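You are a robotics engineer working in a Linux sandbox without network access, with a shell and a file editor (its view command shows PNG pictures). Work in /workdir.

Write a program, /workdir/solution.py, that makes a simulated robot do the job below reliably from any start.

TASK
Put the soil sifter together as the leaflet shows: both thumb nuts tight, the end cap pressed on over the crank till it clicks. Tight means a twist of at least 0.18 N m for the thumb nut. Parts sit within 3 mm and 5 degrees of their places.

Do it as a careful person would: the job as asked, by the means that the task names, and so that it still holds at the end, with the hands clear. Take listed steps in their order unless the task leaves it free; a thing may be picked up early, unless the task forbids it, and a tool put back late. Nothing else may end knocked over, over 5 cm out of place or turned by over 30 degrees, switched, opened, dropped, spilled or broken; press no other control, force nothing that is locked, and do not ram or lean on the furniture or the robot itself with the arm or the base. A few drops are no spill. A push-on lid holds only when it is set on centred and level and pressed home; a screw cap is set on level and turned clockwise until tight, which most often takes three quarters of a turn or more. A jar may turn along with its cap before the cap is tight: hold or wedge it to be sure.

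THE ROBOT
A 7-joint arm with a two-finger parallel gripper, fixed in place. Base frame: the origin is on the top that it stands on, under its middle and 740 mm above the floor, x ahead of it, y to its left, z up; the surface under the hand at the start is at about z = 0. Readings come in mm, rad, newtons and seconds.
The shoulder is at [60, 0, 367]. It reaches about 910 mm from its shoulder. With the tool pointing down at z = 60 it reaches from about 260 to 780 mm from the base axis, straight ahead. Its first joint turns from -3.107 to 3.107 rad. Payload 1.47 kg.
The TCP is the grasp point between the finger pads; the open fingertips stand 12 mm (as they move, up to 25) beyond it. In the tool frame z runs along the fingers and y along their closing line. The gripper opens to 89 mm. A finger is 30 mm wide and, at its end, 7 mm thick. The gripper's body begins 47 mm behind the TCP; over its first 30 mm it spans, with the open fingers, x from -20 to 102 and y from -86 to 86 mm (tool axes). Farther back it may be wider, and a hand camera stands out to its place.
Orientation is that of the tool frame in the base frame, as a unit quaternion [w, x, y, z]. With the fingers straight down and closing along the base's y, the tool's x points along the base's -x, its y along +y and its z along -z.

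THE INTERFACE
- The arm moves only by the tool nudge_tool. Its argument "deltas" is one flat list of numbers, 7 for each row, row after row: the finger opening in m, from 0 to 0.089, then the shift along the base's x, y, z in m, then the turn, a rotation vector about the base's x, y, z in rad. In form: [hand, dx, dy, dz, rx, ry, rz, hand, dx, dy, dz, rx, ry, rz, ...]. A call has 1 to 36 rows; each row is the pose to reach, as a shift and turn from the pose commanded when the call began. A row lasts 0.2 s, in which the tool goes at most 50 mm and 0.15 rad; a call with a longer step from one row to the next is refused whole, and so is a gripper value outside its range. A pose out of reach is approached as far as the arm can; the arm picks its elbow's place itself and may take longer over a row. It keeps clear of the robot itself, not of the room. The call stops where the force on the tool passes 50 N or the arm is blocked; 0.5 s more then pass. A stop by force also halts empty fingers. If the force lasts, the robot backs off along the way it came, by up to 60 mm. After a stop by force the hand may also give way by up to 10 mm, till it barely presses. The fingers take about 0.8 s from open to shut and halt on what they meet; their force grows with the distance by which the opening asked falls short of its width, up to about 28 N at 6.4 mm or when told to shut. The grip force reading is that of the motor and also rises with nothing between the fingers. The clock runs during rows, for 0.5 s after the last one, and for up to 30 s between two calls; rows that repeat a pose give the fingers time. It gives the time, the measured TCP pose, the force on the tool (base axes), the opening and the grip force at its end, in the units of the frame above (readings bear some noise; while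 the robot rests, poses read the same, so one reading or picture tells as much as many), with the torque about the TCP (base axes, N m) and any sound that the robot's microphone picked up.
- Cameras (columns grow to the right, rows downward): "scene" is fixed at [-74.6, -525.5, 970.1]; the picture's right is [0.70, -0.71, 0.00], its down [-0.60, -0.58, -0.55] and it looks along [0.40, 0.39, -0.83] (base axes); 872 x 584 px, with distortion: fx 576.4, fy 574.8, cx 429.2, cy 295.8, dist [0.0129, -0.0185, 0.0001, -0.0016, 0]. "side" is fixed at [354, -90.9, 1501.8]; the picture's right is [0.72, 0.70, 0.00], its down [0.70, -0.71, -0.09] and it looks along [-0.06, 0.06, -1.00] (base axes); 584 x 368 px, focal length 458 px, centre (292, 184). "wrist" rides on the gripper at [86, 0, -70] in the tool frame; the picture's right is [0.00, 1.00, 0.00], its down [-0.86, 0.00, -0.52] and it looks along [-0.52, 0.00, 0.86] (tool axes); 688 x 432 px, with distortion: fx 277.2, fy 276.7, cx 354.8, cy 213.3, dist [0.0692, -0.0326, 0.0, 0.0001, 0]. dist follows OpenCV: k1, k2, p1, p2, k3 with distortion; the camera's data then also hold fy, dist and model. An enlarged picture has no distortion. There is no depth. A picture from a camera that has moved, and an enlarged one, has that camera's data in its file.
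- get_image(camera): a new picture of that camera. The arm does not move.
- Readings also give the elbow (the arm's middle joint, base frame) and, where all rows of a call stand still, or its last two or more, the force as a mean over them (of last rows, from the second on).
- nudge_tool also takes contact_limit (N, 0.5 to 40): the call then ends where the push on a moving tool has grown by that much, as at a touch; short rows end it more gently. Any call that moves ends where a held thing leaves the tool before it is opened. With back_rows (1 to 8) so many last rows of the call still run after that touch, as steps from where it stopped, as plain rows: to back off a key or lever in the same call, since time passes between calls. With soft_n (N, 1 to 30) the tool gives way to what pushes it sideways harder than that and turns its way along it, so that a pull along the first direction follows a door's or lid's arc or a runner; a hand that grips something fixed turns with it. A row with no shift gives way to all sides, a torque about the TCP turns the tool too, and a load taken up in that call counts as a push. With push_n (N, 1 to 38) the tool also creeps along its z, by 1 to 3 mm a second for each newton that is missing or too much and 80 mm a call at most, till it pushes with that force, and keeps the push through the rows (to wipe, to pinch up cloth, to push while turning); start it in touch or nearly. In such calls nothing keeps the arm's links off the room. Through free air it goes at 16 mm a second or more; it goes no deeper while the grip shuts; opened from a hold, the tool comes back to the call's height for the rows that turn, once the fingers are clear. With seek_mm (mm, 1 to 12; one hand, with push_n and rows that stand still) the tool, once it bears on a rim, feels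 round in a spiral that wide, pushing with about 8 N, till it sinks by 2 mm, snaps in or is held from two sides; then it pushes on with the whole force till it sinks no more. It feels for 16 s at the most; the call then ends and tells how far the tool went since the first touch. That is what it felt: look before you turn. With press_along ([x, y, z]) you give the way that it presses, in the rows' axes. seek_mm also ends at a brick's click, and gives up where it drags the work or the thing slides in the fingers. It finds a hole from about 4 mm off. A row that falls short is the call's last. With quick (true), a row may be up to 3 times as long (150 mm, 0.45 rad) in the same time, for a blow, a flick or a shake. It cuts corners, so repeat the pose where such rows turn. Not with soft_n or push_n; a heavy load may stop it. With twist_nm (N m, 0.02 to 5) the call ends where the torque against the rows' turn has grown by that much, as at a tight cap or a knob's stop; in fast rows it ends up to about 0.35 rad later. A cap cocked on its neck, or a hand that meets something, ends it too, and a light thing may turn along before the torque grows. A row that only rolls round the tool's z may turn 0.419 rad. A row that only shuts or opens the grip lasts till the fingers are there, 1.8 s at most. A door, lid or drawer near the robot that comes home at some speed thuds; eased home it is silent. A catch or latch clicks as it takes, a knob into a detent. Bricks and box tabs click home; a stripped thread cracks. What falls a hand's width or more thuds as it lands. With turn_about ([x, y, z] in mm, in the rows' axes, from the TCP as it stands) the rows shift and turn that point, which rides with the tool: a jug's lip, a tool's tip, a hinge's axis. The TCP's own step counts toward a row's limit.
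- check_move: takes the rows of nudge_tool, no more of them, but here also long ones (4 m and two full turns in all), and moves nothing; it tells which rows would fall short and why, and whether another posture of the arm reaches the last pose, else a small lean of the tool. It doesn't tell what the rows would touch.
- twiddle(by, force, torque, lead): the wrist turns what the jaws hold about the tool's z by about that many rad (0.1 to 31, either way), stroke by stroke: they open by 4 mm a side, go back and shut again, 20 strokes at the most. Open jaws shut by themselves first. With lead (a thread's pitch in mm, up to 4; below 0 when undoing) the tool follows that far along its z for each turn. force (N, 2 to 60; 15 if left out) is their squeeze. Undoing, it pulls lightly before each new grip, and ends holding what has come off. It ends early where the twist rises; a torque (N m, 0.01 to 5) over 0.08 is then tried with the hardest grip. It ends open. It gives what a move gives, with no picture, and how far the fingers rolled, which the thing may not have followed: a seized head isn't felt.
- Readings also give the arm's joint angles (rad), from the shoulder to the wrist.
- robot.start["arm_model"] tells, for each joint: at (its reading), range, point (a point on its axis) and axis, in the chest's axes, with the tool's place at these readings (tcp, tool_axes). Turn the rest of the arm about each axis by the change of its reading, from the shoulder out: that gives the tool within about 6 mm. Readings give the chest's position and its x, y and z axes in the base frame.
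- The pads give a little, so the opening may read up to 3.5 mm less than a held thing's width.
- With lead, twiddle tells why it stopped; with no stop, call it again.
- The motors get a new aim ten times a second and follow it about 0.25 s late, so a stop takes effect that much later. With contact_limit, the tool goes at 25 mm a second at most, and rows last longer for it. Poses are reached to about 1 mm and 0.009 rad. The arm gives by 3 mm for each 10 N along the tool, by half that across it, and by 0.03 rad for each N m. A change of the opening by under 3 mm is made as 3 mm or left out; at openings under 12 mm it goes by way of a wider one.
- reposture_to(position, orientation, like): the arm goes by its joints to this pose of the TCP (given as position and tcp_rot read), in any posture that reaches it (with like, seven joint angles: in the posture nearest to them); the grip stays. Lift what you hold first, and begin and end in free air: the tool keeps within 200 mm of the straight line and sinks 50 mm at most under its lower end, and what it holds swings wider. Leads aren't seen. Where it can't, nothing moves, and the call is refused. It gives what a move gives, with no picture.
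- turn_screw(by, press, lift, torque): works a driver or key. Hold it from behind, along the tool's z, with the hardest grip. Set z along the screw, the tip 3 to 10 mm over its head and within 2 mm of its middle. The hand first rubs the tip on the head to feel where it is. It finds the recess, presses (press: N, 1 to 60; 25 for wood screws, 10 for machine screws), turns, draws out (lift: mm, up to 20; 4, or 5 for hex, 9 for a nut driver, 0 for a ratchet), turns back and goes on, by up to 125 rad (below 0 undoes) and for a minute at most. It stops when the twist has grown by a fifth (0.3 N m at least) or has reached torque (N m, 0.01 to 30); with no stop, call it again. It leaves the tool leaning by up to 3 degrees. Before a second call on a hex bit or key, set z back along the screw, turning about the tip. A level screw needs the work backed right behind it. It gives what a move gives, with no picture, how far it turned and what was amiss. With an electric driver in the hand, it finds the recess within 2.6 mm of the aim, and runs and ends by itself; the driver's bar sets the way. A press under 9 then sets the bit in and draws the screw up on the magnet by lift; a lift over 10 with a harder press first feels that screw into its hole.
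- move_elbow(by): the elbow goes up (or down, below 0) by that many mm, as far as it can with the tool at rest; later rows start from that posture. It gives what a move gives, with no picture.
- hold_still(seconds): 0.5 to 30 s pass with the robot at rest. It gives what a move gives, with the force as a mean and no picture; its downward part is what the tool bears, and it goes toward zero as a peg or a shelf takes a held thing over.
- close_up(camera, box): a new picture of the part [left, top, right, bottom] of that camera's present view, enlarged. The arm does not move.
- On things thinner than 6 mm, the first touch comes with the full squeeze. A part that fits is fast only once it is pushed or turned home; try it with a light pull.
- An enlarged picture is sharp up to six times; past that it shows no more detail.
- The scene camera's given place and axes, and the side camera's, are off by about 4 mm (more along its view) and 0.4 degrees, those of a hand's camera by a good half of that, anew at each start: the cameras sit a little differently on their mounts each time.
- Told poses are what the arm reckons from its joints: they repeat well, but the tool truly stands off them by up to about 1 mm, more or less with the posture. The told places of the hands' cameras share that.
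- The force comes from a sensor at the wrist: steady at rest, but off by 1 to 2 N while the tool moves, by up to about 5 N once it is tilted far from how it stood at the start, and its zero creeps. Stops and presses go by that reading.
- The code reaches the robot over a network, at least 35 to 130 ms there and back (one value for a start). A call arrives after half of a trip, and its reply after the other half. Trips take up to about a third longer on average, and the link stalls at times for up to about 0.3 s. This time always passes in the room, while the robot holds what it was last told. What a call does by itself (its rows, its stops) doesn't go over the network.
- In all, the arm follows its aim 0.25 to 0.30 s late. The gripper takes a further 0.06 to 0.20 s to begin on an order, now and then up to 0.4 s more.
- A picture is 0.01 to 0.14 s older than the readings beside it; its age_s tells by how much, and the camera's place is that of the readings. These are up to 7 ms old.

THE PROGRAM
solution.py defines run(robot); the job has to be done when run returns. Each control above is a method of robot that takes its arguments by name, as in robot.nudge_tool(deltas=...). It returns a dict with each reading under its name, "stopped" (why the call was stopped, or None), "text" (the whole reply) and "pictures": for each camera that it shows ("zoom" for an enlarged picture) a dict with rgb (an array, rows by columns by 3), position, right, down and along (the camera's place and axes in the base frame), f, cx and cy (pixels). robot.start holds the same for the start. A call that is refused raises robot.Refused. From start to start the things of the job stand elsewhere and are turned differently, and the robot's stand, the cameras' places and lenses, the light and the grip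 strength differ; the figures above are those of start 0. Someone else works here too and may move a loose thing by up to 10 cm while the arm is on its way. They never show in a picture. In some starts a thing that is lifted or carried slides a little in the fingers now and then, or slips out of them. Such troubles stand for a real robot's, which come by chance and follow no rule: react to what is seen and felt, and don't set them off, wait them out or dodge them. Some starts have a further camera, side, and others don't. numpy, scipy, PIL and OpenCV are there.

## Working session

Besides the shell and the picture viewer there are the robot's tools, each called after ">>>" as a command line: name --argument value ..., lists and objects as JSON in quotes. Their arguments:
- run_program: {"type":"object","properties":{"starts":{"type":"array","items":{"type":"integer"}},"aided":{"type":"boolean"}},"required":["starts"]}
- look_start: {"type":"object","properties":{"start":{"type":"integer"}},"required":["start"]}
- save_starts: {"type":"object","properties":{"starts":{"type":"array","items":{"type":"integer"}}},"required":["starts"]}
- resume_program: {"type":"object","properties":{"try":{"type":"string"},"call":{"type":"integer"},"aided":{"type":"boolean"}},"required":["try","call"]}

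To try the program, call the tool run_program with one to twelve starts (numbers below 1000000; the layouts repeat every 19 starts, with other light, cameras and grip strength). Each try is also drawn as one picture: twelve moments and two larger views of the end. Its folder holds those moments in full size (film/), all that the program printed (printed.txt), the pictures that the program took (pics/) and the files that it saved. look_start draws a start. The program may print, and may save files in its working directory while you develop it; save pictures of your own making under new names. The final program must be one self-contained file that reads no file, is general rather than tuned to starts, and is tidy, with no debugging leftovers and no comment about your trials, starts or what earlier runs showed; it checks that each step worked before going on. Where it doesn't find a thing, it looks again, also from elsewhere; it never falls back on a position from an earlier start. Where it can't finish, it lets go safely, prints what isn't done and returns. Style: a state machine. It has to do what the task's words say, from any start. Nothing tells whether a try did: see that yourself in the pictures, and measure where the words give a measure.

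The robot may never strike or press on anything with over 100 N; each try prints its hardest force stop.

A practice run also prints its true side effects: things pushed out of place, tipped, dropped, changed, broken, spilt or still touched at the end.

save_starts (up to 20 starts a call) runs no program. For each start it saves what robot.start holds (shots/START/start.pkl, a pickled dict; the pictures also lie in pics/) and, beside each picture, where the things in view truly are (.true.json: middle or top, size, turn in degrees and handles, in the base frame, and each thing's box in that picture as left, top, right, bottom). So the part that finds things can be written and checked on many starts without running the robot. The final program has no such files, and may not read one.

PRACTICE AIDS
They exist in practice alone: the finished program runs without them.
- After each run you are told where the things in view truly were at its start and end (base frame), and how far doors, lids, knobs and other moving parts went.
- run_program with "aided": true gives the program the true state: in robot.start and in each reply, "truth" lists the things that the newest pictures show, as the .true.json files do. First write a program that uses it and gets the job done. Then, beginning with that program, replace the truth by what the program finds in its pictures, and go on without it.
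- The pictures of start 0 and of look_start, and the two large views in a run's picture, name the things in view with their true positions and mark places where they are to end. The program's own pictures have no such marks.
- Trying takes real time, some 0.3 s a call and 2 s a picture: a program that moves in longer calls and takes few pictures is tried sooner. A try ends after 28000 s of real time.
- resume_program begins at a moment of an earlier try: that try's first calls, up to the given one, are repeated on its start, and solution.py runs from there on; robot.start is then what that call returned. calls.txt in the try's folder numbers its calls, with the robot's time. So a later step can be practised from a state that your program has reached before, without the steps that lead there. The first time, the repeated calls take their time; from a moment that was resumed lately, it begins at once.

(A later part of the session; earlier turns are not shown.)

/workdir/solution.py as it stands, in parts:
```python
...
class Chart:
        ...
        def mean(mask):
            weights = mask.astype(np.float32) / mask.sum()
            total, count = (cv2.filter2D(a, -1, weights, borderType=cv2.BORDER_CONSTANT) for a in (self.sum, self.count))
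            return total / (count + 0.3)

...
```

```bash
cd /workdir && ls runs | tr '\n' ' '; ls dev; grep -l twiddle runs/*/calls.txt; for f in $(grep -l twiddle runs/*/calls.txt); do echo $f; grep -n twiddle $f | cut -c1-200; done; grep -n -i -B2 -A6 "twid\|twist" runs/011*/printed.txt | cut -c1-260 | head -70
```

```text
002_start0 003_start0 004_start7 005_start7 006_start1 006_start12 006_start5 007_start17 008_start17 008_start9 009_start9 010_start9 011_start9 012_start19 012_start22 013_start20 013_start21 013_start22 013_start23 013_start24 013_start25 013_start26 013_start27 013_start28 014_start29 014_start30 014_start31 014_start32 014_start33 014_start34 014_start35 014_start36 014_start37 014_start38 014_start41 014_start46 015_start2 016_start2 017_start2 017_start9 018_start9 019_start0 019_start1 019_start11 019_start12 019_start14 019_start18 019_start3 019_start4 019_start5 019_start7 020_start0 021_start57 021_start58 021_start61 021_start63 021_start64 021_start65 021_start67 021_start69 021_start70 021_start71 021_start73 021_start75 base.py
col1.py
d_arm_old.py
data.py
dims.pkl
dims.py
dims2.pkl
ex1.py
ex2.py
ex3.py
ex4.py
ex5.py
ex6.py
ex7.py
ex8.py
exhead.py
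extail.py
lib.py
mk.sh
mont.py
pic.py
showlog.py
spy.py
stat1.py
t1.py
t10.py
t11.py
t12.py
t12b.py
t13.py
t13b.py
t14.py
t15.py
t16.py
t17.py
t18.py
t19.py
t2.py
t20.py
t21.py
t22.py
t3.py
t4.py
t5.py
t6.py
t7.py
t8.py
t9.py
tr.py
runs/008_start9/calls.txt
runs/009_start9/calls.txt
runs/010_start9/calls.txt
runs/011_start9/calls.txt
runs/008_start9/calls.txt
98:98 172.8 s twiddle
runs/009_start9/calls.txt
98:98 172.8 s twiddle
runs/010_start9/calls.txt
98:98 172.8 s twiddle
103:103 234.6 s twiddle
133:133 333.5 s twiddle
135:135 394.1 s twiddle
runs/011_start9/calls.txt
98:98 172.8 s twiddle
103:103 234.6 s twiddle
133:133 333.5 s twiddle
135:135 394.1 s twiddle
140:140 429.2 s twiddle
159:159 461.9 s twiddle
1-taken ['stopped', 'text', 'taken', 'truth', 'pictures']
2:twiddle t 429.2 pos [427.6  45.3 153.5] F [-0.09 -0.22 -0.17] T [0.04, 0.01, -0.02] open 42.9 0.0 stop the twist at the wrist rose to the torque asked for {'fingers rolled': 4.049, 'strokes': 4}
3-  pic nut [([254.0, 116.0, 138.0], 27.0, 0), ([428.0, 45.0, 136.0], 80.0, 0)]
4-grip t 431.0 pos [427.6  45.3 153.5] F [-0.13 -0.27 -0.04] T [-0.23, -0.12, -0.06] open 27.9 28.2 stop None {}
5:twist t 432.2 pos [427.6  45.3 153.5] F [ 0.09 -0.72 -0.02] T [0.0, -0.04, 0.27] open 27.9 28.2 stop None {}
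6:twist t 433.4 pos [427.7  45.3 153.5] F [ 0.15 -0.29  0.26] T [-0.04, 0.05, 0.21] open 27.9 27.7 stop None {}
7:twist t 434.6 pos [427.7  45.4 153.5] F [ 0.09 -0.34  0.16] T [0.31, 0.09, 0.32] open 27.9 28.6 stop None {}
8:twist t 435.8 pos [427.7  45.3 153.5] F [ 0.16 -0.48  0.07] T [0.04, -0.02, 0.39] open 27.9 27.7 stop None {}
9:twist t 437.0 pos [427.8  45.4 153.4] F [ 0.27 -0.74  0.05] T [-0.18, -0.02, 0.22] open 28.5 27.6 stop None {}
10:twist t 438.3 pos [427.8  45.4 153.4] F [ 0.2  -0.93  0.15] T [0.39, 0.13, 0.34] open 28.5 28.4 stop None {}
11:twist t 439.5 pos [427.8  45.4 153.4] F [ 0.14 -0.81  0.29] T [0.39, 0.1, 0.36] open 28.5 27.5 stop None {}
12:twist t 440.7 pos [427.8  45.4 153.4] F [ 0.15 -1.37  0.51] T [-0.04, 0.09, 0.36] open 28.5 27.2 stop None {}
13:twist t 441.9 pos [427.8  45.3 153.3] F [ 0.07 -0.86  0.35] T [0.28, 0.09, 0.39] open 28.5 27.7 stop None {}
14:twist t 443.1 pos [427.7  45.3 153.3] F [ 0.01 -1.22  0.21] T [0.05, 0.0, 0.37] open 28.5 27.7 stop None {}
15:twist t 444.3 pos [427.5  45.3 153.4] F [-0.16 -1.39  0.57] T [0.17, 0.13, 0.24] open 28.5 27.9 stop None {}
16:twist t 445.6 pos [427.6  45.3 153.4] F [ 0.   -0.99  0.27] T [0.03, 0.04, 0.25] open 28.8 28.1 stop None {}
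17:twist t 446.8 pos [427.5  45.2 153.3] F [-0.1  -0.68  0.38] T [0.11, 0.05, 0.3] open 28.8 27.7 stop None {}
18:twist t 448.0 pos [427.4  45.3 153.4] F [-0.21 -1.1   0.33] T [0.06, 0.0, 0.26] open 28.8 28.2 stop None {}
19-  pic nut [([254.0, 116.0, 138.0], 27.0, 0), ([428.0, 45.0, 136.0], 74.0, 0)]
20-open t 449.5 pos [427.4  45.3 153.3] F [-0.2  -0.51  0.13] T [0.07, -0.02, -0.02] open 44.4 0.1 stop None {}
21:twiddle t 461.9 pos [427.8  45.3 153.4] F [-0.03 -0.24  0.23] T [0.06, -0.01, -0.02] open 43.2 0.0 stop the twist at the wrist rose to the torque asked for {'fingers rolled': 0.349, 'strokes': 2}
22-  pic nut [([254.0, 116.0, 138.0], 27.0, 0), ([428.0, 45.0, 136.0], 73.0, 0)]
23-opened t 463.1 pos [427.8  45.3 153.4] F [-0.08 -0.25  0.31] T [0.04, 0.0, -0.02] open 50.1 0.1 stop None {}
24-  pic thumb nut placed [([254.0, 116.0, 138.0], 27.0, 0), ([428.0, 45.0, 136.0], 73.0, 0)]
25-stroke t 481.0 pos [253.4 116.4 154. ] F [-0.7  0.5  0. ] T [-0.05, 0.0, -0.02] open 28.5 28.0 stop None {}
26-  pic nut [([254.0, 116.0, 137.0], -133.0, 0), ([428.0, 45.0, 136.0], 73.0, 0)]
27-stroke t 489.5 pos [253.4 116.3 153.6] F [-0.7 -0.2  0.8] T [0.08, -0.1, -0.03] open 28.8 28.1 stop None {}
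--
32-  pic nut [([254.0, 116.0, 136.0], -148.0, 0), ([428.0, 45.0, 136.0], 73.0, 0)]
33-grip t 505.6 pos [253.7 116.7 153.2] F [-0.55  0.68  1.56] T [-0.13, 0.09, 0.13] open 27.9 27.9 stop None {}
34:twist t 506.8 pos [253.7 116.7 153.2] F [-0.27 -0.36  1.69] T [-0.18, 0.17, 0.17] open 27.9 27.7 stop None {}
35:twist t 508.1 pos [253.7 116.7 153.2] F [-0.17 -0.56  0.96] T [-0.19, 0.12, 0.05] open 27.9 28.5 stop None {}
36:twist t 509.3 pos [253.7 116.7 153.2] F [ 0.11 -0.92  0.6 ] T [0.17, 0.05, 0.23] open 27.9 28.1 stop None {}
37:twist t 510.5 pos [253.7 116.7 153.2] F [-0.06 -0.87  1.03] T [0.14, 0.05, 0.17] open 27.9 27.9 stop None {}
38:twist t 511.7 pos [253.7 116.7 153.2] F [-0.02 -1.07  0.7 ] T [0.06, 0.01, 0.28] open 27.9 27.6 stop None {}
39:twist t 512.9 pos [253.7 116.6 153.2] F [ 0.18 -1.03  1.12] T [0.11, -0.01, 0.1] open 27.9 27.6 stop None {}
40:twist t 514.1 pos [253.7 116.6 153.2] F [ 0.28 -0.85  1.39] T [0.22, -0.18, 0.17] open 27.9 27.7 stop None {}
41:twist t 515.3 pos [253.7 116.6 153.2] F [-0.17 -0.77  1.14] T [0.05, 0.22, 0.13] open 27.9 27.6 stop None {}
42:twist t 516.6 pos [253.6 116.6 153.2] F [ 0.02 -0.68  1.24] T [0.04, -0.04, 0.29] open 27.9 28.1 stop None {}
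43:twist t 517.8 pos [253.6 116.6 153.2] F [-0.04 -1.1   1.12] T [0.2, -0.2, 0.12] open 27.9 27.9 stop None {}
44:twist t 519.0 pos [253.6 116.6 153.2] F [ 0.01 -1.01  0.75] T [0.01, -0.16, 0.26] open 27.9 28.6 stop None {}
45:twist t 520.2 pos [253.6 116.6 153.2] F [ 0.1  -0.85  1.31] T [0.13, -0.21, 0.26] open 27.9 27.9 stop None {}
46:twist t 521.4 pos [253.6 116.6 153.2] F [ 0.09 -0.67  0.81] T [0.06, -0.3, 0.25] open 27.9 28.3 stop None {}
47:twist t 522.6 pos [253.6 116.6 153.2] F [ 0.21 -0.82  0.66] T [0.16, -0.14, 0.32] open 28.5 27.9 stop None {}
48-  pic nut [([254.0, 116.0, 136.0], -160.0, 0), ([428.0, 45.0, 136.0], 73.0, 0)]
49-open t 525.0 pos [253.5 116.6 153.1] F [ 0.   -0.34 -0.36] T [0.07, -0.01, -0.02] open 45.3 0.0 stop None {}
50-opened t 526.6 pos [253.5 116.6 153.1] F [ 0.05 -0.29 -0.45] T [0.07, 0.02, -0.02] open 50.1 0.1 stop None {}
51-  pic thumb nut placed [([254.0, 116.0, 136.0], -160.0, 0), ([428.0, 45.0, 136.0], 73.0, 0)]
52-  pic crank far [([403.0, -309.0, 33.0], 116.0, 0)]
53-  pic crank above [([403.0, -309.0, 33.0], 116.0, 0)]
```

```bash
cd /workdir && sed -n 240,256p runs/021_start58/calls.txt | cut -c1-250; ls runs/021_start58 | grep -v "^v[0-9]"; awk '/STRAIGHTEN/{f=1} f{print}' runs/021_start58/log.txt | cut -c1-190 | grep -v TRUTH | head -40
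```

```text
240 407.7 s nudge_tool
241 408.8 s nudge_tool
242 411.8 s nudge_tool
243 414.3 s nudge_tool
244 415.8 s nudge_tool
245 418.0 s nudge_tool
246 419.3 s nudge_tool
247 422.1 s nudge_tool
248 423.8 s nudge_tool
249 425.9 s nudge_tool
250 427.2 s nudge_tool
251 430.2 s nudge_tool
252 431.9 s nudge_tool
253 434.0 s nudge_tool
254 435.3 s nudge_tool
255 438.2 s nudge_tool
256 439.9 s nudge_tool
calls.txt
film
film.png
log.txt
pics
printed.txt
solution.py
[1048.1 #634] STRAIGHTEN end cap q [-0.3 -0.5 -0.2  2.7 -0.1  0.9 -0.1] real 1961
[1049.4 #636]   fit drum v105 score 0.83 moved [ 0.  -0.8  0.1] at [ 327.7 -126.8   84.2] yaw -137.1 tilt 0.1 | err [-0.3  0.2  0.2] true yaw 103.0 tilt 0
[1061.0 #642] CHECK end cap q [-0.3 -0.5 -0.1  2.7 -0.1  0.9 -0.3] real 1976
[1063.7 #645]   fit stand v106 score 0.70 moved [-0.1 -0.1 -0.8] at [ 328.  -127.1   67.2] yaw 161.6 tilt 0.1 | err [ 1.   0.9 -0.8] true yaw -18.0 tilt 0
[1065.0 #647]   fit end cap v107 score 0.88 moved [-0.2 -0.9  0.1] at [ 326.5 -129.4  162.5] yaw -138.8 tilt 2.8 | err [-0.5  0.6 -1.5] true yaw -63.0 tilt 3
[1066.4 #649]   sits [0.7 2.3 0.3] tilt 2.8
[1066.4 #649] STRAIGHTEN end cap q [-0.3 -0.5 -0.1  2.7 -0.1  0.9 -0.3] real 1980
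[1067.7 #651]   fit drum v108 score 0.83 moved [ 0.2 -0.7  0.3] at [ 327.7 -126.2   83.7] yaw -137.0 tilt 0.1 | err [-0.3  0.8 -0.3] true yaw 103.0 tilt 0
[1079.3 #657] CHECK end cap q [-0.3 -0.5 -0.1  2.7 -0.1  0.9 -0.5] real 1998
[1081.9 #660]   fit stand v109 score 0.73 moved [-0.5 -0.3 -0.3] at [ 327.5 -127.5   67.7] yaw 162.0 tilt 0.1 | err [ 0.5  0.5 -0.3] true yaw -18.0 tilt 0
[1083.2 #662]   fit end cap v110 score 0.90 moved [-0.7 -0.5  0.1] at [ 326.9 -129.5  163.1] yaw -138.5 tilt 2.6 | err [-0.1  0.5 -0.9] true yaw -62.0 tilt 3
[1084.6 #664]   sits [-0.1  1.8  0.4] tilt 2.6
[1084.6 #664] STRAIGHTEN end cap q [-0.3 -0.5 -0.1  2.7 -0.1  0.9 -0.5] real 2003
[1085.9 #666]   fit drum v111 score 0.82 moved [-0.7 -0.4  0. ] at [ 327.9 -126.4   84.2] yaw -137.2 tilt 0.2 | err [-0.1  0.6  0.2] true yaw 103.0 tilt 0
[1097.7 #672] CHECK end cap q [-0.4 -0.5  0.   2.7  0.   0.9 -0.1] real 2020
[1100.5 #675]   fit stand v112 score 0.76 moved [ 0.2 -0.2 -0.4] at [ 327.7 -127.6   67.6] yaw 161.9 tilt 0.1 | err [ 0.7  0.4 -0.4] true yaw -18.0 tilt 0
[1101.9 #677]   fit end cap v113 score 0.95 moved [0.8 0.5 0.1] at [ 326.1 -129.8  163.1] yaw -138.8 tilt 2.7 | err [ 0.1  0.2 -0.9] true yaw -60.0 tilt 3
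[1103.3 #679]   sits [0.7 2.3 0.5] tilt 2.8
[1103.3 #679] STRAIGHTEN end cap q [-0.4 -0.5  0.   2.7  0.   0.9 -0.1] real 2024
[1104.6 #681]   fit drum v114 score 0.80 moved [ 0.2  0.3 -0.1] at [ 327.8 -126.8   84. ] yaw -137.4 tilt 0.3 | err [-0.2  0.2  0. ] true yaw 103.0 tilt 0
[1104.6 #681] FINISH end cap q [-0.4 -0.5  0.   2.7  0.   0.9 -0.1] real 2025
```

```bash
cd /workdir && cat > dev/ex9.py <<'EOF'
import time, numpy as np
def run(robot):
    T0=time.time()
    def truth():
        r=robot.close_up(camera='scene', box=[0,0,872,584])
        print('  truth',[(t['name'].split()[-1],t['centre'],t['yaw']) for t in r['truth'] if t['name'] in('sifter stand','thumb nut','sifter drum')])
    def show(tag,r):
        print(tag,'t',r['t'],'real',round(time.time()-T0),'pos',r['position'],'F',r['ft_force'],'Tz',r['wrist_torque'][2],'open',r['opening'],'q7',r['joint angles'][6],r['stopped'],{k:r[k] for k in ('fingers rolled','strokes','heard') if k in r},flush=True)
    show('start',robot.start); truth()
    for i in range(4):
        r=robot.twiddle(by=31,force=8,torque=0.26,lead=1.25); show('tw',r); truth()
        if r['stopped'] and 'twist' in r['stopped']: break
    print(r['text'][:500])
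    z=r['wrist_torque'][2]
    show('grip',robot.nudge_tool(deltas=[0,0,0,0,0,0,0]))
    for i in range(7):
        r=robot.nudge_tool(deltas=[0,0,0,0,0,0,-0.04]*2); ts=[r['wrist_torque'][2]]
        for k in range(3): r=robot.hold_still(seconds=0.5); ts.append(r['wrist_torque'][2])
        print(ts, round(np.mean(ts)-z,2), r['ft_force'], r['position'], r.get('heard'))
        if i%2==0: truth()
    show('open',robot.nudge_tool(deltas=[0.045,0,0,0,0,0,0])); truth()
EOF
cp dev/ex9.py solution.py
```

```text
(no output)
```

>>> resume_program --try "021_start58" --call 242 --aided true

```text
start 58: the program ran to its end; ended at 598 s after 42 calls; force stops 0; side effects: none; picture: runs/022_start58/film.png
truly, at the start (base frame, mm): sifter stand middle [326.0, -118.0, 68.0], turned -24.0 degrees; sifter drum middle [237.0, 116.0, 35.0], turned -84.0 degrees; blue mesh middle [432.0, 247.0, 19.0], turned 84.0 degrees; red paddle middle [439.0, -387.0, 52.0], turned -169.0 degrees; green bridge middle [200.0, -425.0, 26.0], turned -90.0 degrees; crank middle [499.0, -511.0, 16.0], turned -60.0 degrees; thumb nut middle [280.0, -364.0, 17.0], turned 139.0 degrees; thumb nut middle [289.0, -472.0, 17.0], turned 46.0 degrees; yellow end cap middle [315.0, -538.0, 17.0], turned 144.0 degrees; right sifter parts board middle [320.0, -425.0, 19.0], turned -90.0 degrees; sifter leaflet middle [594.0, -117.0, 133.0], turned -90.0 degrees
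truly, at the end (base frame, mm): sifter stand middle [326.0, -115.0, 68.0], turned -25.0 degrees; sifter drum middle [326.0, -116.0, 84.0], turned 95.0 degrees; blue mesh middle [325.0, -117.0, 81.0], turned -120.0 degrees; red paddle middle [326.0, -116.0, 121.0], turned -26.0 degrees; green bridge middle [326.0, -116.0, 123.0], turned -25.0 degrees; crank middle [499.0, -511.0, 16.0], turned -60.0 degrees; thumb nut middle [280.0, -364.0, 17.0], turned 139.0 degrees; thumb nut middle [241.0, -75.0, 136.0], turned 87.0 degrees; yellow end cap middle [315.0, -538.0, 17.0], turned 144.0 degrees; left sifter parts board middle [302.0, 185.0, 5.0], turned -84.0 degrees; sifter leaflet middle [594.0, -117.0, 133.0], turned -90.0 degrees; right sifter parts board middle [320.0, -425.0, 19.0], turned -90.0 degrees
0, 84.0], 95.0), ('nut', [280.0, -364.0, 17.0], 139.0), ('nut', [241.0, -76.0, 137.0], 32.0)]
tw t 562.2 real 354 pos [241.8, -74.4, 152.8] F [0.0, 0.1, -0.3] Tz 0.0 open 43.2 q7 1.232 the twist at the wrist rose to the torque asked for {'fingers rolled': 5.044, 'strokes': 4}
  truth [('stand', [326.0, -115.0, 68.0], -25.0), ('drum', [326.0, -116.0, 84.0], 95.0), ('nut', [280.0, -364.0, 17.0], 139.0), ('nut', [241.0, -75.0, 136.0], 97.0)]
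t: 562.2
position: [241.8, -74.4, 152.8]
tcp_rot: [-0.001, 0.976, 0.217, -0.005]
ft_force: [0.0, 0.1, -0.3]
mean force: [0.02, 0.03, -0.33]
wrist_torque: [-0.02, 0.01, 0.0]
opening: 43.2
grasp_force: 0.0
joint angles: [-2.016, -0.562, 1.314, 2.782, -2.272, -0.731, 1.232]
elbow: [168.0, 109.0, 622.0]
chest position: [-0.1, 0.0, 367.0]
chest axes: [[1.0, 0.0, 0.0], [0.0, 1.0, 0.0], [0.0, 0.0, 1.0]]
fingers rolled: 5.044
strokes: 4
stopped: the twist at the wrist rose to the torque asked for
grip t 564.2 real 360 pos [241.7, -74.4, 152.8] F [1.4, -1.5, -0.4] Tz 0.07 open 28.1 q7 1.232 None {}
[0.1, 0.12, 0.04, 0.0] 0.06 [-0.6, 0.3, 0.0] [241.6, -74.5, 152.7] None
  truth [('stand', [326.0, -115.0, 68.0], -25.0), ('drum', [326.0, -116.0, 84.0], 95.0), ('nut', [280.0, -364.0, 17.0], 139.0), ('nut', [241.0, -75.0, 136.0], 97.0)]
[0.13, -0.13, -0.03, -0.06] -0.02 [-1.7, 1.8, 2.6] [241.6, -74.5, 152.7] None
[0.17, 0.09, 0.01, 0.01] 0.07 [-0.8, 0.4, -0.1] [241.6, -74.5, 152.7] None
  truth [('stand', [326.0, -115.0, 68.0], -25.0), ('drum', [326.0, -116.0, 84.0], 95.0), ('nut', [280.0, -364.0, 17.0], 139.0), ('nut', [241.0, -75.0, 136.0], 94.0)]
[0.26, 0.09, 0.12, 0.09] 0.14 [-0.3, -1.3, -0.1] [241.6, -74.5, 152.6] None
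[0.18, 0.3, -0.03, -0.06] 0.1 [-1.2, 1.3, 2.1] [241.6, -74.5, 152.6] None
  truth [('stand', [326.0, -115.0, 68.0], -25.0), ('drum', [326.0, -116.0, 84.0], 95.0), ('nut', [280.0, -364.0, 17.0], 139.0), ('nut', [241.0, -75.0, 136.0], 90.0)]
[0.33, 0.24, 0.24, -0.08] 0.18 [0.6, 0.2, -0.4] [241.6, -74.6, 152.6] None
[0.33, 0.05, 0.08, 0.27] 0.18 [-0.4, -0.9, -0.4] [241.6, -74.6, 152.6] None
  truth [('stand', [326.0, -115.0, 68.0], -25.0), ('drum', [326.0, -116.0, 84.0], 95.0), ('nut', [280.0, -364.0, 17.0], 139.0), ('nut', [241.0, -75.0, 136.0], 87.0)]
open t 597.7 real 590 pos [241.6, -74.5, 152.6] F [-0.1, 0.1, -0.5] Tz -0.01 open 45.2 q7 1.421 None {}
  truth [('stand', [326.0, -115.0, 68.0], -25.0), ('drum', [326.0, -116.0, 84.0], 95.0), ('nut', [280.0, -364.0, 17.0], 139.0), ('nut', [241.0, -75.0, 136.0], 87.0)]
```

```bash
cd /workdir && head -8 runs/022_start58/printed.txt | cut -c1-260
```

```text
start t 407.3 real 0 pos [241.4, -79.2, 161.0] F [-0.8, -0.5, -2.5] Tz 0.0 open 28.8 q7 2.311 stopped in row 11: the force on the tool changed by as much as was asked; the commanded pose now lies on the row's line, as far along as the tool got {}
  truth [('stand', [326.0, -118.0, 68.0], -24.0), ('drum', [326.0, -119.0, 84.0], 96.0), ('nut', [280.0, -364.0, 17.0], 139.0), ('nut', [240.0, -79.0, 144.0], 108.0)]
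tw t 467.2 real 131 pos [240.9, -77.6, 157.1] F [-0.9, -0.1, -0.5] Tz -0.01 open 43.6 q7 2.798 None {'fingers rolled': 16.93, 'strokes': 6}
  truth [('stand', [326.0, -117.0, 68.0], -25.0), ('drum', [326.0, -118.0, 84.0], 96.0), ('nut', [280.0, -364.0, 17.0], 139.0), ('nut', [241.0, -78.0, 140.0], -145.0)]
tw t 527.8 real 263 pos [241.4, -76.8, 153.5] F [-0.4, 0.0, -0.3] Tz 0.01 open 43.6 q7 2.768 None {'fingers rolled': 15.708, 'strokes': 6}
  truth [('stand', [326.0, -116.0, 68.0], -25.0), ('drum', [326.0, -117.0, 84.0], 95.0), ('nut', [280.0, -364.0, 17.0], 139.0), ('nut', [241.0, -76.0, 137.0], 32.0)]
tw t 562.2 real 354 pos [241.8, -74.4, 152.8] F [0.0, 0.1, -0.3] Tz 0.0 open 43.2 q7 1.232 the twist at the wrist rose to the torque asked for {'fingers rolled': 5.044, 'strokes': 4}
  truth [('stand', [326.0, -115.0, 68.0], -25.0), ('drum', [326.0, -116.0, 84.0], 95.0), ('nut', [280.0, -364.0, 17.0], 139.0), ('nut', [241.0, -75.0, 136.0], 97.0)]
```

```bash
cd /workdir && cat > dev/ex9.py <<'EOF'
import time, numpy as np
from scipy.spatial.transform import Rotation as R
def run(robot):
    T0=time.time()
    def truth():
        r=robot.close_up(camera='scene', box=[0,0,872,584])
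        print('  truth',[(t['centre'],t['yaw']) for t in r['truth'] if t['name'] in('sifter stand','thumb nut','sifter drum') and t['centre'][2]>30])
    def show(tag,r):
        w,x,y,z=r['tcp_rot']; zz=R.from_quat([x,y,z,w]).as_matrix()[:,2]
        print(tag,r['t'],round(time.time()-T0),r['position'],zz[:2].round(3),'F',r['ft_force'],'Tz',r['wrist_torque'][2],r['opening'],np.round(r['joint angles'],2),(r['stopped'] or '')[:30],flush=True)
        return r
    r=show('start',robot.start); truth()
    def roll(g,a,per,**k):
        n=int(np.ceil(abs(a)/per))
        return robot.nudge_tool(deltas=[float(v) for i in range(1,n+1) for v in (g,0,0,0,0,0,a*i/n)],**k)
    def grip(g,dz=0): return robot.nudge_tool(deltas=[g,0,0,dz,0,0,0])
    for per in (0.4,0.4,0.2,0.2):
        show('open',grip(0.041,-0.0005))
        try:
            show('back',roll(0.041,3.0,0.4))
            show('shut',grip(0))
            show('turn',roll(0,-3.0,per,twist_nm=0.25))
        except robot.Refused as e: print(e); return
        truth()
EOF
cp dev/ex9.py solution.py
```

```text
(no output)
```

>>> resume_program --try "021_start58" --call 242 --aided true

```text
start 58: the program ran to its end; ended at 441 s after 21 calls; force stops 0; side effects: cs nut1 is still touched; picture: runs/023_start58/film.png
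truly, at the start (base frame, mm): sifter stand middle [326.0, -118.0, 68.0], turned -24.0 degrees; sifter drum middle [237.0, 116.0, 35.0], turned -84.0 degrees; blue mesh middle [432.0, 247.0, 19.0], turned 84.0 degrees; red paddle middle [439.0, -387.0, 52.0], turned -169.0 degrees; green bridge middle [200.0, -425.0, 26.0], turned -90.0 degrees; crank middle [499.0, -511.0, 16.0], turned -60.0 degrees; thumb nut middle [280.0, -364.0, 17.0], turned 139.0 degrees; thumb nut middle [289.0, -472.0, 17.0], turned 46.0 degrees; yellow end cap middle [315.0, -538.0, 17.0], turned 144.0 degrees; right sifter parts board middle [320.0, -425.0, 19.0], turned -90.0 degrees; sifter leaflet middle [594.0, -117.0, 133.0], turned -90.0 degrees
truly, at the end (base frame, mm): sifter stand middle [326.0, -117.0, 68.0], turned -24.0 degrees; sifter drum middle [326.0, -118.0, 84.0], turned 96.0 degrees; blue mesh middle [326.0, -119.0, 81.0], turned -119.0 degrees; red paddle middle [326.0, -118.0, 121.0], turned -25.0 degrees; green bridge middle [326.0, -117.0, 123.0], turned -24.0 degrees; crank middle [499.0, -511.0, 16.0], turned -60.0 degrees; thumb nut middle [280.0, -364.0, 17.0], turned 139.0 degrees; thumb nut middle [241.0, -78.0, 141.0], turned 139.0 degrees; yellow end cap middle [315.0, -538.0, 17.0], turned 144.0 degrees; left sifter parts board middle [302.0, 185.0, 5.0], turned -84.0 degrees; sifter leaflet middle [594.0, -117.0, 133.0], turned -90.0 degrees; right sifter parts board middle [320.0, -425.0, 19.0], turned -90.0 degrees
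, 108.0)]
open 408.5 3 [242.7, -80.2, 160.9] [ 0.001 -0.012] F [0.0, -0.4, -0.5] Tz -0.01 40.9 [-1.79 -0.28  1.19  2.71 -2.67 -0.58  2.31] 
back 410.8 5 [241.7, -80.0, 161.0] [-0.     0.012] F [-0.3, -0.6, -0.2] Tz 0.0 40.9 [-1.1  -0.08  0.63  2.67 -3.03 -0.54 -0.25] 
shut 412.1 8 [241.5, -79.8, 161.0] [-0.     0.012] F [-0.3, 0.2, 0.0] Tz 0.0 28.8 [-1.11 -0.08  0.63  2.67 -3.03 -0.54 -0.25] 
turn 414.4 17 [239.5, -78.4, 159.9] [-0.005 -0.006] F [-4.0, 2.2, -0.2] Tz 0.02 28.8 [-1.89 -0.39  1.23  2.74 -2.51 -0.64  2.12] 
  truth [([326.0, -118.0, 68.0], -24.0), ([326.0, -119.0, 84.0], 96.0), ([241.0, -79.0, 143.0], -64.0)]
open 416.2 22 [241.9, -79.8, 160.9] [ 0.001 -0.006] F [0.0, -0.2, -0.1] Tz -0.01 41.6 [-1.89 -0.38  1.23  2.74 -2.51 -0.63  2.11] 
back 418.7 24 [242.0, -79.9, 160.4] [-0.002  0.012] F [-0.3, -0.4, -0.5] Tz 0.0 41.6 [-1.17 -0.08  0.7   2.67 -3.03 -0.54 -0.25] 
shut 420.0 27 [242.2, -79.3, 160.2] [-0.002  0.012] F [0.3, 2.1, 0.1] Tz -0.01 28.1 [-1.17 -0.08  0.7   2.67 -3.02 -0.54 -0.25] 
turn 422.4 37 [239.3, -77.7, 159.4] [-0.003 -0.006] F [-3.1, 2.6, -0.6] Tz 0.03 28.1 [-1.91 -0.42  1.24  2.75 -2.46 -0.65  2.06] 
  truth [([326.0, -117.0, 68.0], -24.0), ([326.0, -118.0, 84.0], 96.0), ([241.0, -78.0, 142.0], 124.0)]
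open 424.2 42 [241.7, -79.5, 160.3] [-0.003 -0.006] F [-0.1, -0.2, -0.1] Tz 0.0 40.9 [-1.92 -0.42  1.25  2.74 -2.46 -0.66  2.06] 
back 426.5 43 [241.7, -80.0, 159.9] [-0.004  0.013] F [-0.5, -0.1, -0.1] Tz -0.01 40.9 [-1.21 -0.08  0.74  2.67 -3.02 -0.54 -0.26] 
shut 427.8 46 [242.1, -79.1, 160.2] [-0.004  0.015] F [0.8, 2.7, 0.6] Tz -0.02 28.8 [-1.21 -0.08  0.74  2.67 -3.02 -0.54 -0.26] 
turn 431.7 64 [239.4, -77.9, 159.1] [-0.004 -0.004] F [-4.5, 2.5, -0.1] Tz 0.04 28.4 [-1.94 -0.46  1.25  2.76 -2.41 -0.68  2.  ] 
  truth [([326.0, -117.0, 68.0], -24.0), ([326.0, -118.0, 84.0], 96.0), ([241.0, -78.0, 142.0], -49.0)]
open 433.6 69 [241.9, -79.4, 159.3] [-0.004 -0.004] F [-0.1, -0.1, -0.2] Tz -0.01 41.2 [-1.95 -0.46  1.26  2.75 -2.41 -0.68  1.99] 
back 435.9 70 [242.1, -79.8, 159.1] [0.003 0.008] F [-0.1, 0.0, -0.2] Tz -0.01 41.2 [-1.24 -0.08  0.76  2.67 -3.01 -0.53 -0.27] 
shut 437.1 73 [242.4, -78.9, 159.2] [0.001 0.008] F [0.3, 2.4, 0.5] Tz -0.03 28.8 [-1.24 -0.09  0.77  2.68 -3.01 -0.53 -0.26] 
turn 440.8 90 [239.4, -77.6, 158.3] [-0.004 -0.004] F [-4.4, 3.0, 0.0] Tz 0.02 28.8 [-1.96 -0.49  1.26  2.77 -2.37 -0.69  1.95] 
  truth [([326.0, -117.0, 68.0], -24.0), ([326.0, -118.0, 84.0], 96.0), ([241.0, -78.0, 141.0], 139.0)]
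```

```bash
cd /workdir && cat runs/023_start58/printed.txt | cut -c1-200
```

```text
start 407.3 0 [241.4, -79.2, 161.0] [-0.    -0.004] F [-0.8, -0.5, -2.5] Tz 0.0 28.8 [-1.79 -0.28  1.19  2.71 -2.67 -0.59  2.31] stopped in row 11: the force o
  truth [([326.0, -118.0, 68.0], -24.0), ([326.0, -119.0, 84.0], 96.0), ([240.0, -79.0, 144.0], 108.0)]
open 408.5 3 [242.7, -80.2, 160.9] [ 0.001 -0.012] F [0.0, -0.4, -0.5] Tz -0.01 40.9 [-1.79 -0.28  1.19  2.71 -2.67 -0.58  2.31] 
back 410.8 5 [241.7, -80.0, 161.0] [-0.     0.012] F [-0.3, -0.6, -0.2] Tz 0.0 40.9 [-1.1  -0.08  0.63  2.67 -3.03 -0.54 -0.25] 
shut 412.1 8 [241.5, -79.8, 161.0] [-0.     0.012] F [-0.3, 0.2, 0.0] Tz 0.0 28.8 [-1.11 -0.08  0.63  2.67 -3.03 -0.54 -0.25] 
turn 414.4 17 [239.5, -78.4, 159.9] [-0.005 -0.006] F [-4.0, 2.2, -0.2] Tz 0.02 28.8 [-1.89 -0.39  1.23  2.74 -2.51 -0.64  2.12] 
  truth [([326.0, -118.0, 68.0], -24.0), ([326.0, -119.0, 84.0], 96.0), ([241.0, -79.0, 143.0], -64.0)]
open 416.2 22 [241.9, -79.8, 160.9] [ 0.001 -0.006] F [0.0, -0.2, -0.1] Tz -0.01 41.6 [-1.89 -0.38  1.23  2.74 -2.51 -0.63  2.11] 
back 418.7 24 [242.0, -79.9, 160.4] [-0.002  0.012] F [-0.3, -0.4, -0.5] Tz 0.0 41.6 [-1.17 -0.08  0.7   2.67 -3.03 -0.54 -0.25] 
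shut 420.0 27 [242.2, -79.3, 160.2] [-0.002  0.012] F [0.3, 2.1, 0.1] Tz -0.01 28.1 [-1.17 -0.08  0.7   2.67 -3.02 -0.54 -0.25] 
turn 422.4 37 [239.3, -77.7, 159.4] [-0.003 -0.006] F [-3.1, 2.6, -0.6] Tz 0.03 28.1 [-1.91 -0.42  1.24  2.75 -2.46 -0.65  2.06] 
  truth [([326.0, -117.0, 68.0], -24.0), ([326.0, -118.0, 84.0], 96.0), ([241.0, -78.0, 142.0], 124.0)]
open 424.2 42 [241.7, -79.5, 160.3] [-0.003 -0.006] F [-0.1, -0.2, -0.1] Tz 0.0 40.9 [-1.92 -0.42  1.25  2.74 -2.46 -0.66  2.06] 
back 426.5 43 [241.7, -80.0, 159.9] [-0.004  0.013] F [-0.5, -0.1, -0.1] Tz -0.01 40.9 [-1.21 -0.08  0.74  2.67 -3.02 -0.54 -0.26] 
shut 427.8 46 [242.1, -79.1, 160.2] [-0.004  0.015] F [0.8, 2.7, 0.6] Tz -0.02 28.8 [-1.21 -0.08  0.74  2.67 -3.02 -0.54 -0.26] 
turn 431.7 64 [239.4, -77.9, 159.1] [-0.004 -0.004] F [-4.5, 2.5, -0.1] Tz 0.04 28.4 [-1.94 -0.46  1.25  2.76 -2.41 -0.68  2.  ] 
  truth [([326.0, -117.0, 68.0], -24.0), ([326.0, -118.0, 84.0], 96.0), ([241.0, -78.0, 142.0], -49.0)]
open 433.6 69 [241.9, -79.4, 159.3] [-0.004 -0.004] F [-0.1, -0.1, -0.2] Tz -0.01 41.2 [-1.95 -0.46  1.26  2.75 -2.41 -0.68  1.99] 
back 435.9 70 [242.1, -79.8, 159.1] [0.003 0.008] F [-0.1, 0.0, -0.2] Tz -0.01 41.2 [-1.24 -0.08  0.76  2.67 -3.01 -0.53 -0.27] 
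shut 437.1 73 [242.4, -78.9, 159.2] [0.001 0.008] F [0.3, 2.4, 0.5] Tz -0.03 28.8 [-1.24 -0.09  0.77  2.68 -3.01 -0.53 -0.26] 
turn 440.8 90 [239.4, -77.6, 158.3] [-0.004 -0.004] F [-4.4, 3.0, 0.0] Tz 0.02 28.8 [-1.96 -0.49  1.26  2.77 -2.37 -0.69  1.95] 
  truth [([326.0, -117.0, 68.0], -24.0), ([326.0, -118.0, 84.0], 96.0), ([241.0, -78.0, 141.0], 139.0)]
```

```bash
cd /workdir && grep -n "SETBACK" runs/021_start{61,63,67,71,73,75}/log.txt | cut -c1-150 | head -50; awk '/TIGHTEN/{n++} n>=2{print}' runs/021_start71/log.txt | cut -c1-180 | grep -v "nudge \[0. 0. 0.\]" | head -60
```

```text
runs/021_start61/log.txt:173:[ 796.0 #493] SETBACK the part slipped from the fingers
runs/021_start61/log.txt:188:[ 845.3 #519] SETBACK found no place for the crank
runs/021_start61/log.txt:201:[ 902.5 #553] SETBACK the part slipped from the fingers
runs/021_start63/log.txt:72:[ 288.0 #158] SETBACK the paddle is not where it was
runs/021_start67/log.txt:41:[ 190.6 #106] SETBACK the drum is not where it was
runs/021_start67/log.txt:54:[ 244.5 #139] SETBACK the part slipped from the fingers
runs/021_start67/log.txt:133:[ 485.3 #304] SETBACK the part slipped from the fingers
runs/021_start67/log.txt:212:[ 969.5 #599] SETBACK the part slipped from the fingers
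runs/021_start67/log.txt:234:[1079.4 #664] SETBACK the part slipped from the fingers
runs/021_start71/log.txt:134:[ 539.9 #326] SETBACK the thumb nut does not sit in its place
runs/021_start71/log.txt:143:[ 564.4 #342] SETBACK there is no room to turn the nut
runs/021_start71/log.txt:149:[ 570.0 #347] SETBACK the arm was stopped on its way: the force on the tool passed its limit at 126 N (the readings are f
runs/021_start71/log.txt:153:[ 573.1 #348] SETBACK the part slipped from the fingers
runs/021_start71/log.txt:181:[ 730.4 #427] SETBACK the thumb nut is not to be seen
runs/021_start71/log.txt:199:[ 856.3 #496] SETBACK the thumb nut is not to be seen
runs/021_start71/log.txt:228:[1031.7 #584] SETBACK the thumb nut is not to be seen
runs/021_start71/log.txt:246:[1166.5 #654] SETBACK the thumb nut is not to be seen
runs/021_start71/log.txt:272:[1331.0 #733] SETBACK the thumb nut is not to be seen
runs/021_start71/log.txt:290:[1448.3 #796] SETBACK the thumb nut is not to be seen
runs/021_start73/log.txt:162:[ 790.7 #475] SETBACK the thumb nut does not sit in its place
runs/021_start73/log.txt:171:[ 817.9 #492] SETBACK the thumb nut is caught on something
runs/021_start73/log.txt:181:[ 863.5 #516] SETBACK the thumb nut is caught on something
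runs/021_start73/log.txt:191:[ 910.0 #540] SETBACK the thumb nut is caught on something
runs/021_start73/log.txt:201:[ 953.9 #564] SETBACK the thumb nut is caught on something
runs/021_start73/log.txt:211:[ 997.3 #588] SETBACK the thumb nut is caught on something
runs/021_start73/log.txt:221:[1041.7 #612] SETBACK the thumb nut is caught on something
runs/021_start73/log.txt:231:[1085.8 #636] SETBACK the thumb nut is caught on something
runs/021_start73/log.txt:241:[1128.7 #660] SETBACK the thumb nut is caught on something
runs/021_start73/log.txt:251:[1173.5 #684] SETBACK the thumb nut is caught on something
runs/021_start75/log.txt:116:[ 394.6 #264] SETBACK the bridge does not go in
[ 564.4 #342] TIGHTEN thumb nut q [ 0.8 -0.1 -0.3  2.7 -0.   0.5 -0.9] real 1055
[ 564.4 #342] SETBACK there is no room to turn the nut
[ 564.4 #342] RECOVER thumb nut q [ 0.8 -0.1 -0.3  2.7 -0.   0.5 -0.9] real 1055
[ 565.8 #343]      nudge [ 0.  0. 70.] [0. 0. 0.] pos [354.3, 165.1, 158.7] F [0.6, 4.0, -6.9] Tz 0.02 open 28.0 stopped in row 4: the force on the tool  
[ 565.8 #343] SET_DOWN thumb nut q [ 0.8 -0.1 -0.3  2.7 -0.   0.5 -0.9] real 1061
[ 566.9 #345]   held v69 score 0.83/0.83 slid [0.1 0.1 0.2] [-0.2  0.2 -0.3] at [354.4 165.9 136.7] yaw 80.0 tilt 0.5 | err [-0.6 -0.1 -1.3] true yaw -145.0 tilt 1
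[ 570.0 #347]       reposture_to [323.2, 318.3, 161.3] the force on the tool passed its limit at 126 N (the readings are from after the stop); the commanded pose is now the measure
[ 570.0 #347] SETBACK the arm was stopped on its way: the force on the tool passed its limit at 126 N (the readings are from after the stop); the commanded pose is now the measured
[ 570.0 #347] RECOVER thumb nut q [ 0.9  0.1 -0.   2.5  0.   0.5 -0.7] real 1088
[ 570.0 #347] INSERT thumb nut q [ 0.9  0.1 -0.   2.5  0.   0.5 -0.7] real 1088
[ 573.1 #348]       reposture_to [355.5, 225.3, 221.8] the held thing left the tool; the commanded pose is now the measured one 
[ 573.1 #348] SETBACK the part slipped from the fingers
[ 573.1 #348] RECOVER thumb nut q [ 0.3 -0.2  0.4  2.6  0.1  0.7  1. ] real 1112
[ 574.3 #349] FIND thumb nut q [ 0.3 -0.2  0.4  2.6  0.1  0.7  1. ] real 1118
[ 581.9 #356]   guess thumb nut half 213 contrast 0.66 at [399. 228. 141.] 7.2s
[ 595.1 #362]   guess thumb nut half 77 contrast 0.11 at [368. 216.  36.] 1.4s
[ 595.1 #362]   locate thumb nut v71 score 0.26 1.7s at [368.2 214.3  35.4] yaw 69.2 tilt 90.6 | err [ -29.8  -12.7 -108.6] true yaw -172.0 tilt 2
[ 603.2 #365]   guess thumb nut half 77 contrast 0.20 at [404. 196.  36.] 1.7s
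[ 603.2 #365]   locate thumb nut v74 score 0.23 1.9s at [412.  193.6  31. ] yaw 128.8 tilt 23.5 | err [  15.   -34.4 -113. ] true yaw -172.0 tilt 2
[ 603.2 #365]   guess thumb nut half 213 contrast 0.54 at [380. 140. 142.] 7.2s
[ 620.5 #371]   guess thumb nut half 77 contrast 0.44 at [354. 121.  24.] 2.8s
[ 620.5 #371]   locate thumb nut v76 score 0.00 0.4s at [353.6 120.6  23.5] yaw 60.0 tilt 90.0 | err [ -45.4 -106.4 -120.5] true yaw -172.0 tilt 2
[ 627.7 #374]   guess thumb nut half 77 contrast 0.30 at [382. 138.  90.] 3.2s
[ 627.7 #374]   locate thumb nut v79 score 0.43 1.8s at [358.5 151.9  76.2] yaw 15.3 tilt 156.7 | err [-40.5 -75.1 -67.8] true yaw -172.0 tilt 2
[ 653.9 #392]   guess thumb nut half 743 contrast 0.62 at [376. 614.  20.] 3.9s
[ 672.8 #401]   guess thumb nut half 77 contrast 0.31 at [401. 634.  36.] 1.4s
[ 672.8 #401]   locate thumb nut v81 score 0.23 1.1s at [401.2 634.1  28. ] yaw -35.9 tilt 87.7 | err [   2.2  407.1 -116. ] true yaw -172.0 tilt 2
[ 678.6 #404]   guess thumb nut half 77 contrast 0.27 at [383. 621.  36.] 1.6s
[ 678.6 #404]   locate thumb nut v84 score 0.18 1.4s at [383.6 621.4  34.8] yaw 78.5 tilt 104.2 | err [ -15.4  394.4 -109.2] true yaw -172.0 tilt 2
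[ 678.6 #404]   guess thumb nut half 743 contrast 0.61 at [ 44. 701.  20.] 3.8s
[ 695.0 #410]   guess thumb nut half 77 contrast 0.43 at [ 41. 705.  24.] 1.4s
[ 695.0 #410]   locate thumb nut v86 score 0.21 1.0s at [ 42.9 707.8  24.5] yaw 138.8 tilt 76.3 | err [-356.1  480.8 -119.5] true yaw -172.0 tilt 2
[ 701.2 #413]   guess thumb nut half 77 contrast 0.48 at [ 42. 706.  15.] 1.5s
[ 701.2 #413]   locate thumb nut v89 score 0.18 1.4s at [ 44.8 700.8  21.5] yaw -92.8 tilt 56.0 | err [-354.2  473.8 -122.5] true yaw -172.0 tilt 2
[ 701.2 #413]   guess thumb nut half 743 contrast 0.59 at [409. 634.  20.] 3.9s
[ 718.7 #419]   guess thumb nut half 77 contrast 0.35 at [405. 637.  36.] 1.4s
[ 718.7 #419]   locate thumb nut v91 score 0.20 1.1s at [410.5 641.8  15.6] yaw 111.9 tilt 58.6 | err [  11.5  414.8 -128.4] true yaw -172.0 tilt 2
[ 730.4 #427]   guess thumb nut half 77 contrast 0.36 at [411. 638.  15.] 1.5s
[ 730.4 #427]   locate thumb nut v94 score 0.15 1.3s at [413.4 640.9  13.9] yaw 61.9 tilt 51.2 | err [  16.4  413.9 -130.1] true yaw -172.0 tilt 2
[ 730.4 #427] SETBACK the thumb nut is not to be seen
[ 730.4 #427] RECOVER thumb nut q [ 0.5  1.   0.4  2.1 -0.3 -0.9 -0.4] real 1347
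[ 734.3 #428] FIND thumb nut q [ 0.5  1.   0.4  2.1 -0.3 -0.9 -0.4] real 1367
[ 765.1 #452]   guess thumb nut half 743 contrast 0.60 at [ 46. 704.  20.] 3.8s
[ 782.1 #461]   guess thumb nut half 77 contrast 0.40 at [ 61. 706.  15.] 1.4s
[ 782.1 #461]   locate thumb nut v96 score 0.22 1.2s at [ 59.8 708.3  19.8] yaw -176.9 tilt 90.0 | err [-339.2  481.3 -124.2] true yaw -172.0 tilt 2
[ 791.6 #465]   guess thumb nut half 77 contrast 0.43 at [ 58. 706.  15.] 1.6s
[ 791.6 #465]   locate thumb nut v99 score 0.19 1.4s at [ 45.3 701.   36.5] yaw -99.1 tilt 88.4 | err [-353.7  474.  -107.5] true yaw -172.0 tilt 2
[ 791.6 #465]   guess thumb nut half 743 contrast 0.58 at [409. 634.  20.] 3.8s
[ 815.3 #476]   guess thumb nut half 77 contrast 0.37 at [401. 633.  36.] 1.4s
[ 815.3 #476]   locate thumb nut v101 score 0.25 1.2s at [403.5 636.9  33.8] yaw 32.3 tilt 85.3 | err [   4.5  409.9 -110.2] true yaw -172.0 tilt 2
[ 825.2 #482]   guess thumb nut half 77 contrast 0.42 at [408. 636.  15.] 1.6s
[ 825.2 #482]   locate thumb nut v104 score 0.18 1.4s at [410.7 639.8  14.5] yaw 31.0 tilt 48.6 | err [  13.7  412.8 -130.5] true yaw -172.0 tilt 2
[ 825.2 #482]   guess thumb nut half 743 contrast 0.57 at [486. -94.  20.] 3.8s
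[ 845.8 #492]   guess thumb nut half 77 contrast 0.41 at [485. -99.  15.] 1.3s
[ 845.8 #492]   locate thumb nut v106 score 0.25 1.1s at [ 487.7 -103.2    7.1] yaw 95.4 tilt 91.5 | err [199.7 240.8  -9.9] true yaw -124.0 tilt 0
[ 856.3 #496]   guess thumb nut half 77 contrast 0.45 at [ 484. -102.   15.] 1.5s
[ 856.3 #496]   locate thumb nut v109 score 0.20 1.5s at [ 487.6 -103.     7.1] yaw 95.9 tilt 91.5 | err [199.6 241.   -9.9] true yaw -124.0 tilt 0
[ 856.3 #496] SETBACK the thumb nut is not to be seen
[ 856.3 #496] RECOVER thumb nut q [-0.4  0.3  0.1  2.4 -0.   0.4  1.8] real 1547
[ 860.2 #497] FIND thumb nut q [-0.4  0.3  0.1  2.4 -0.   0.4  1.8] real 1549
```

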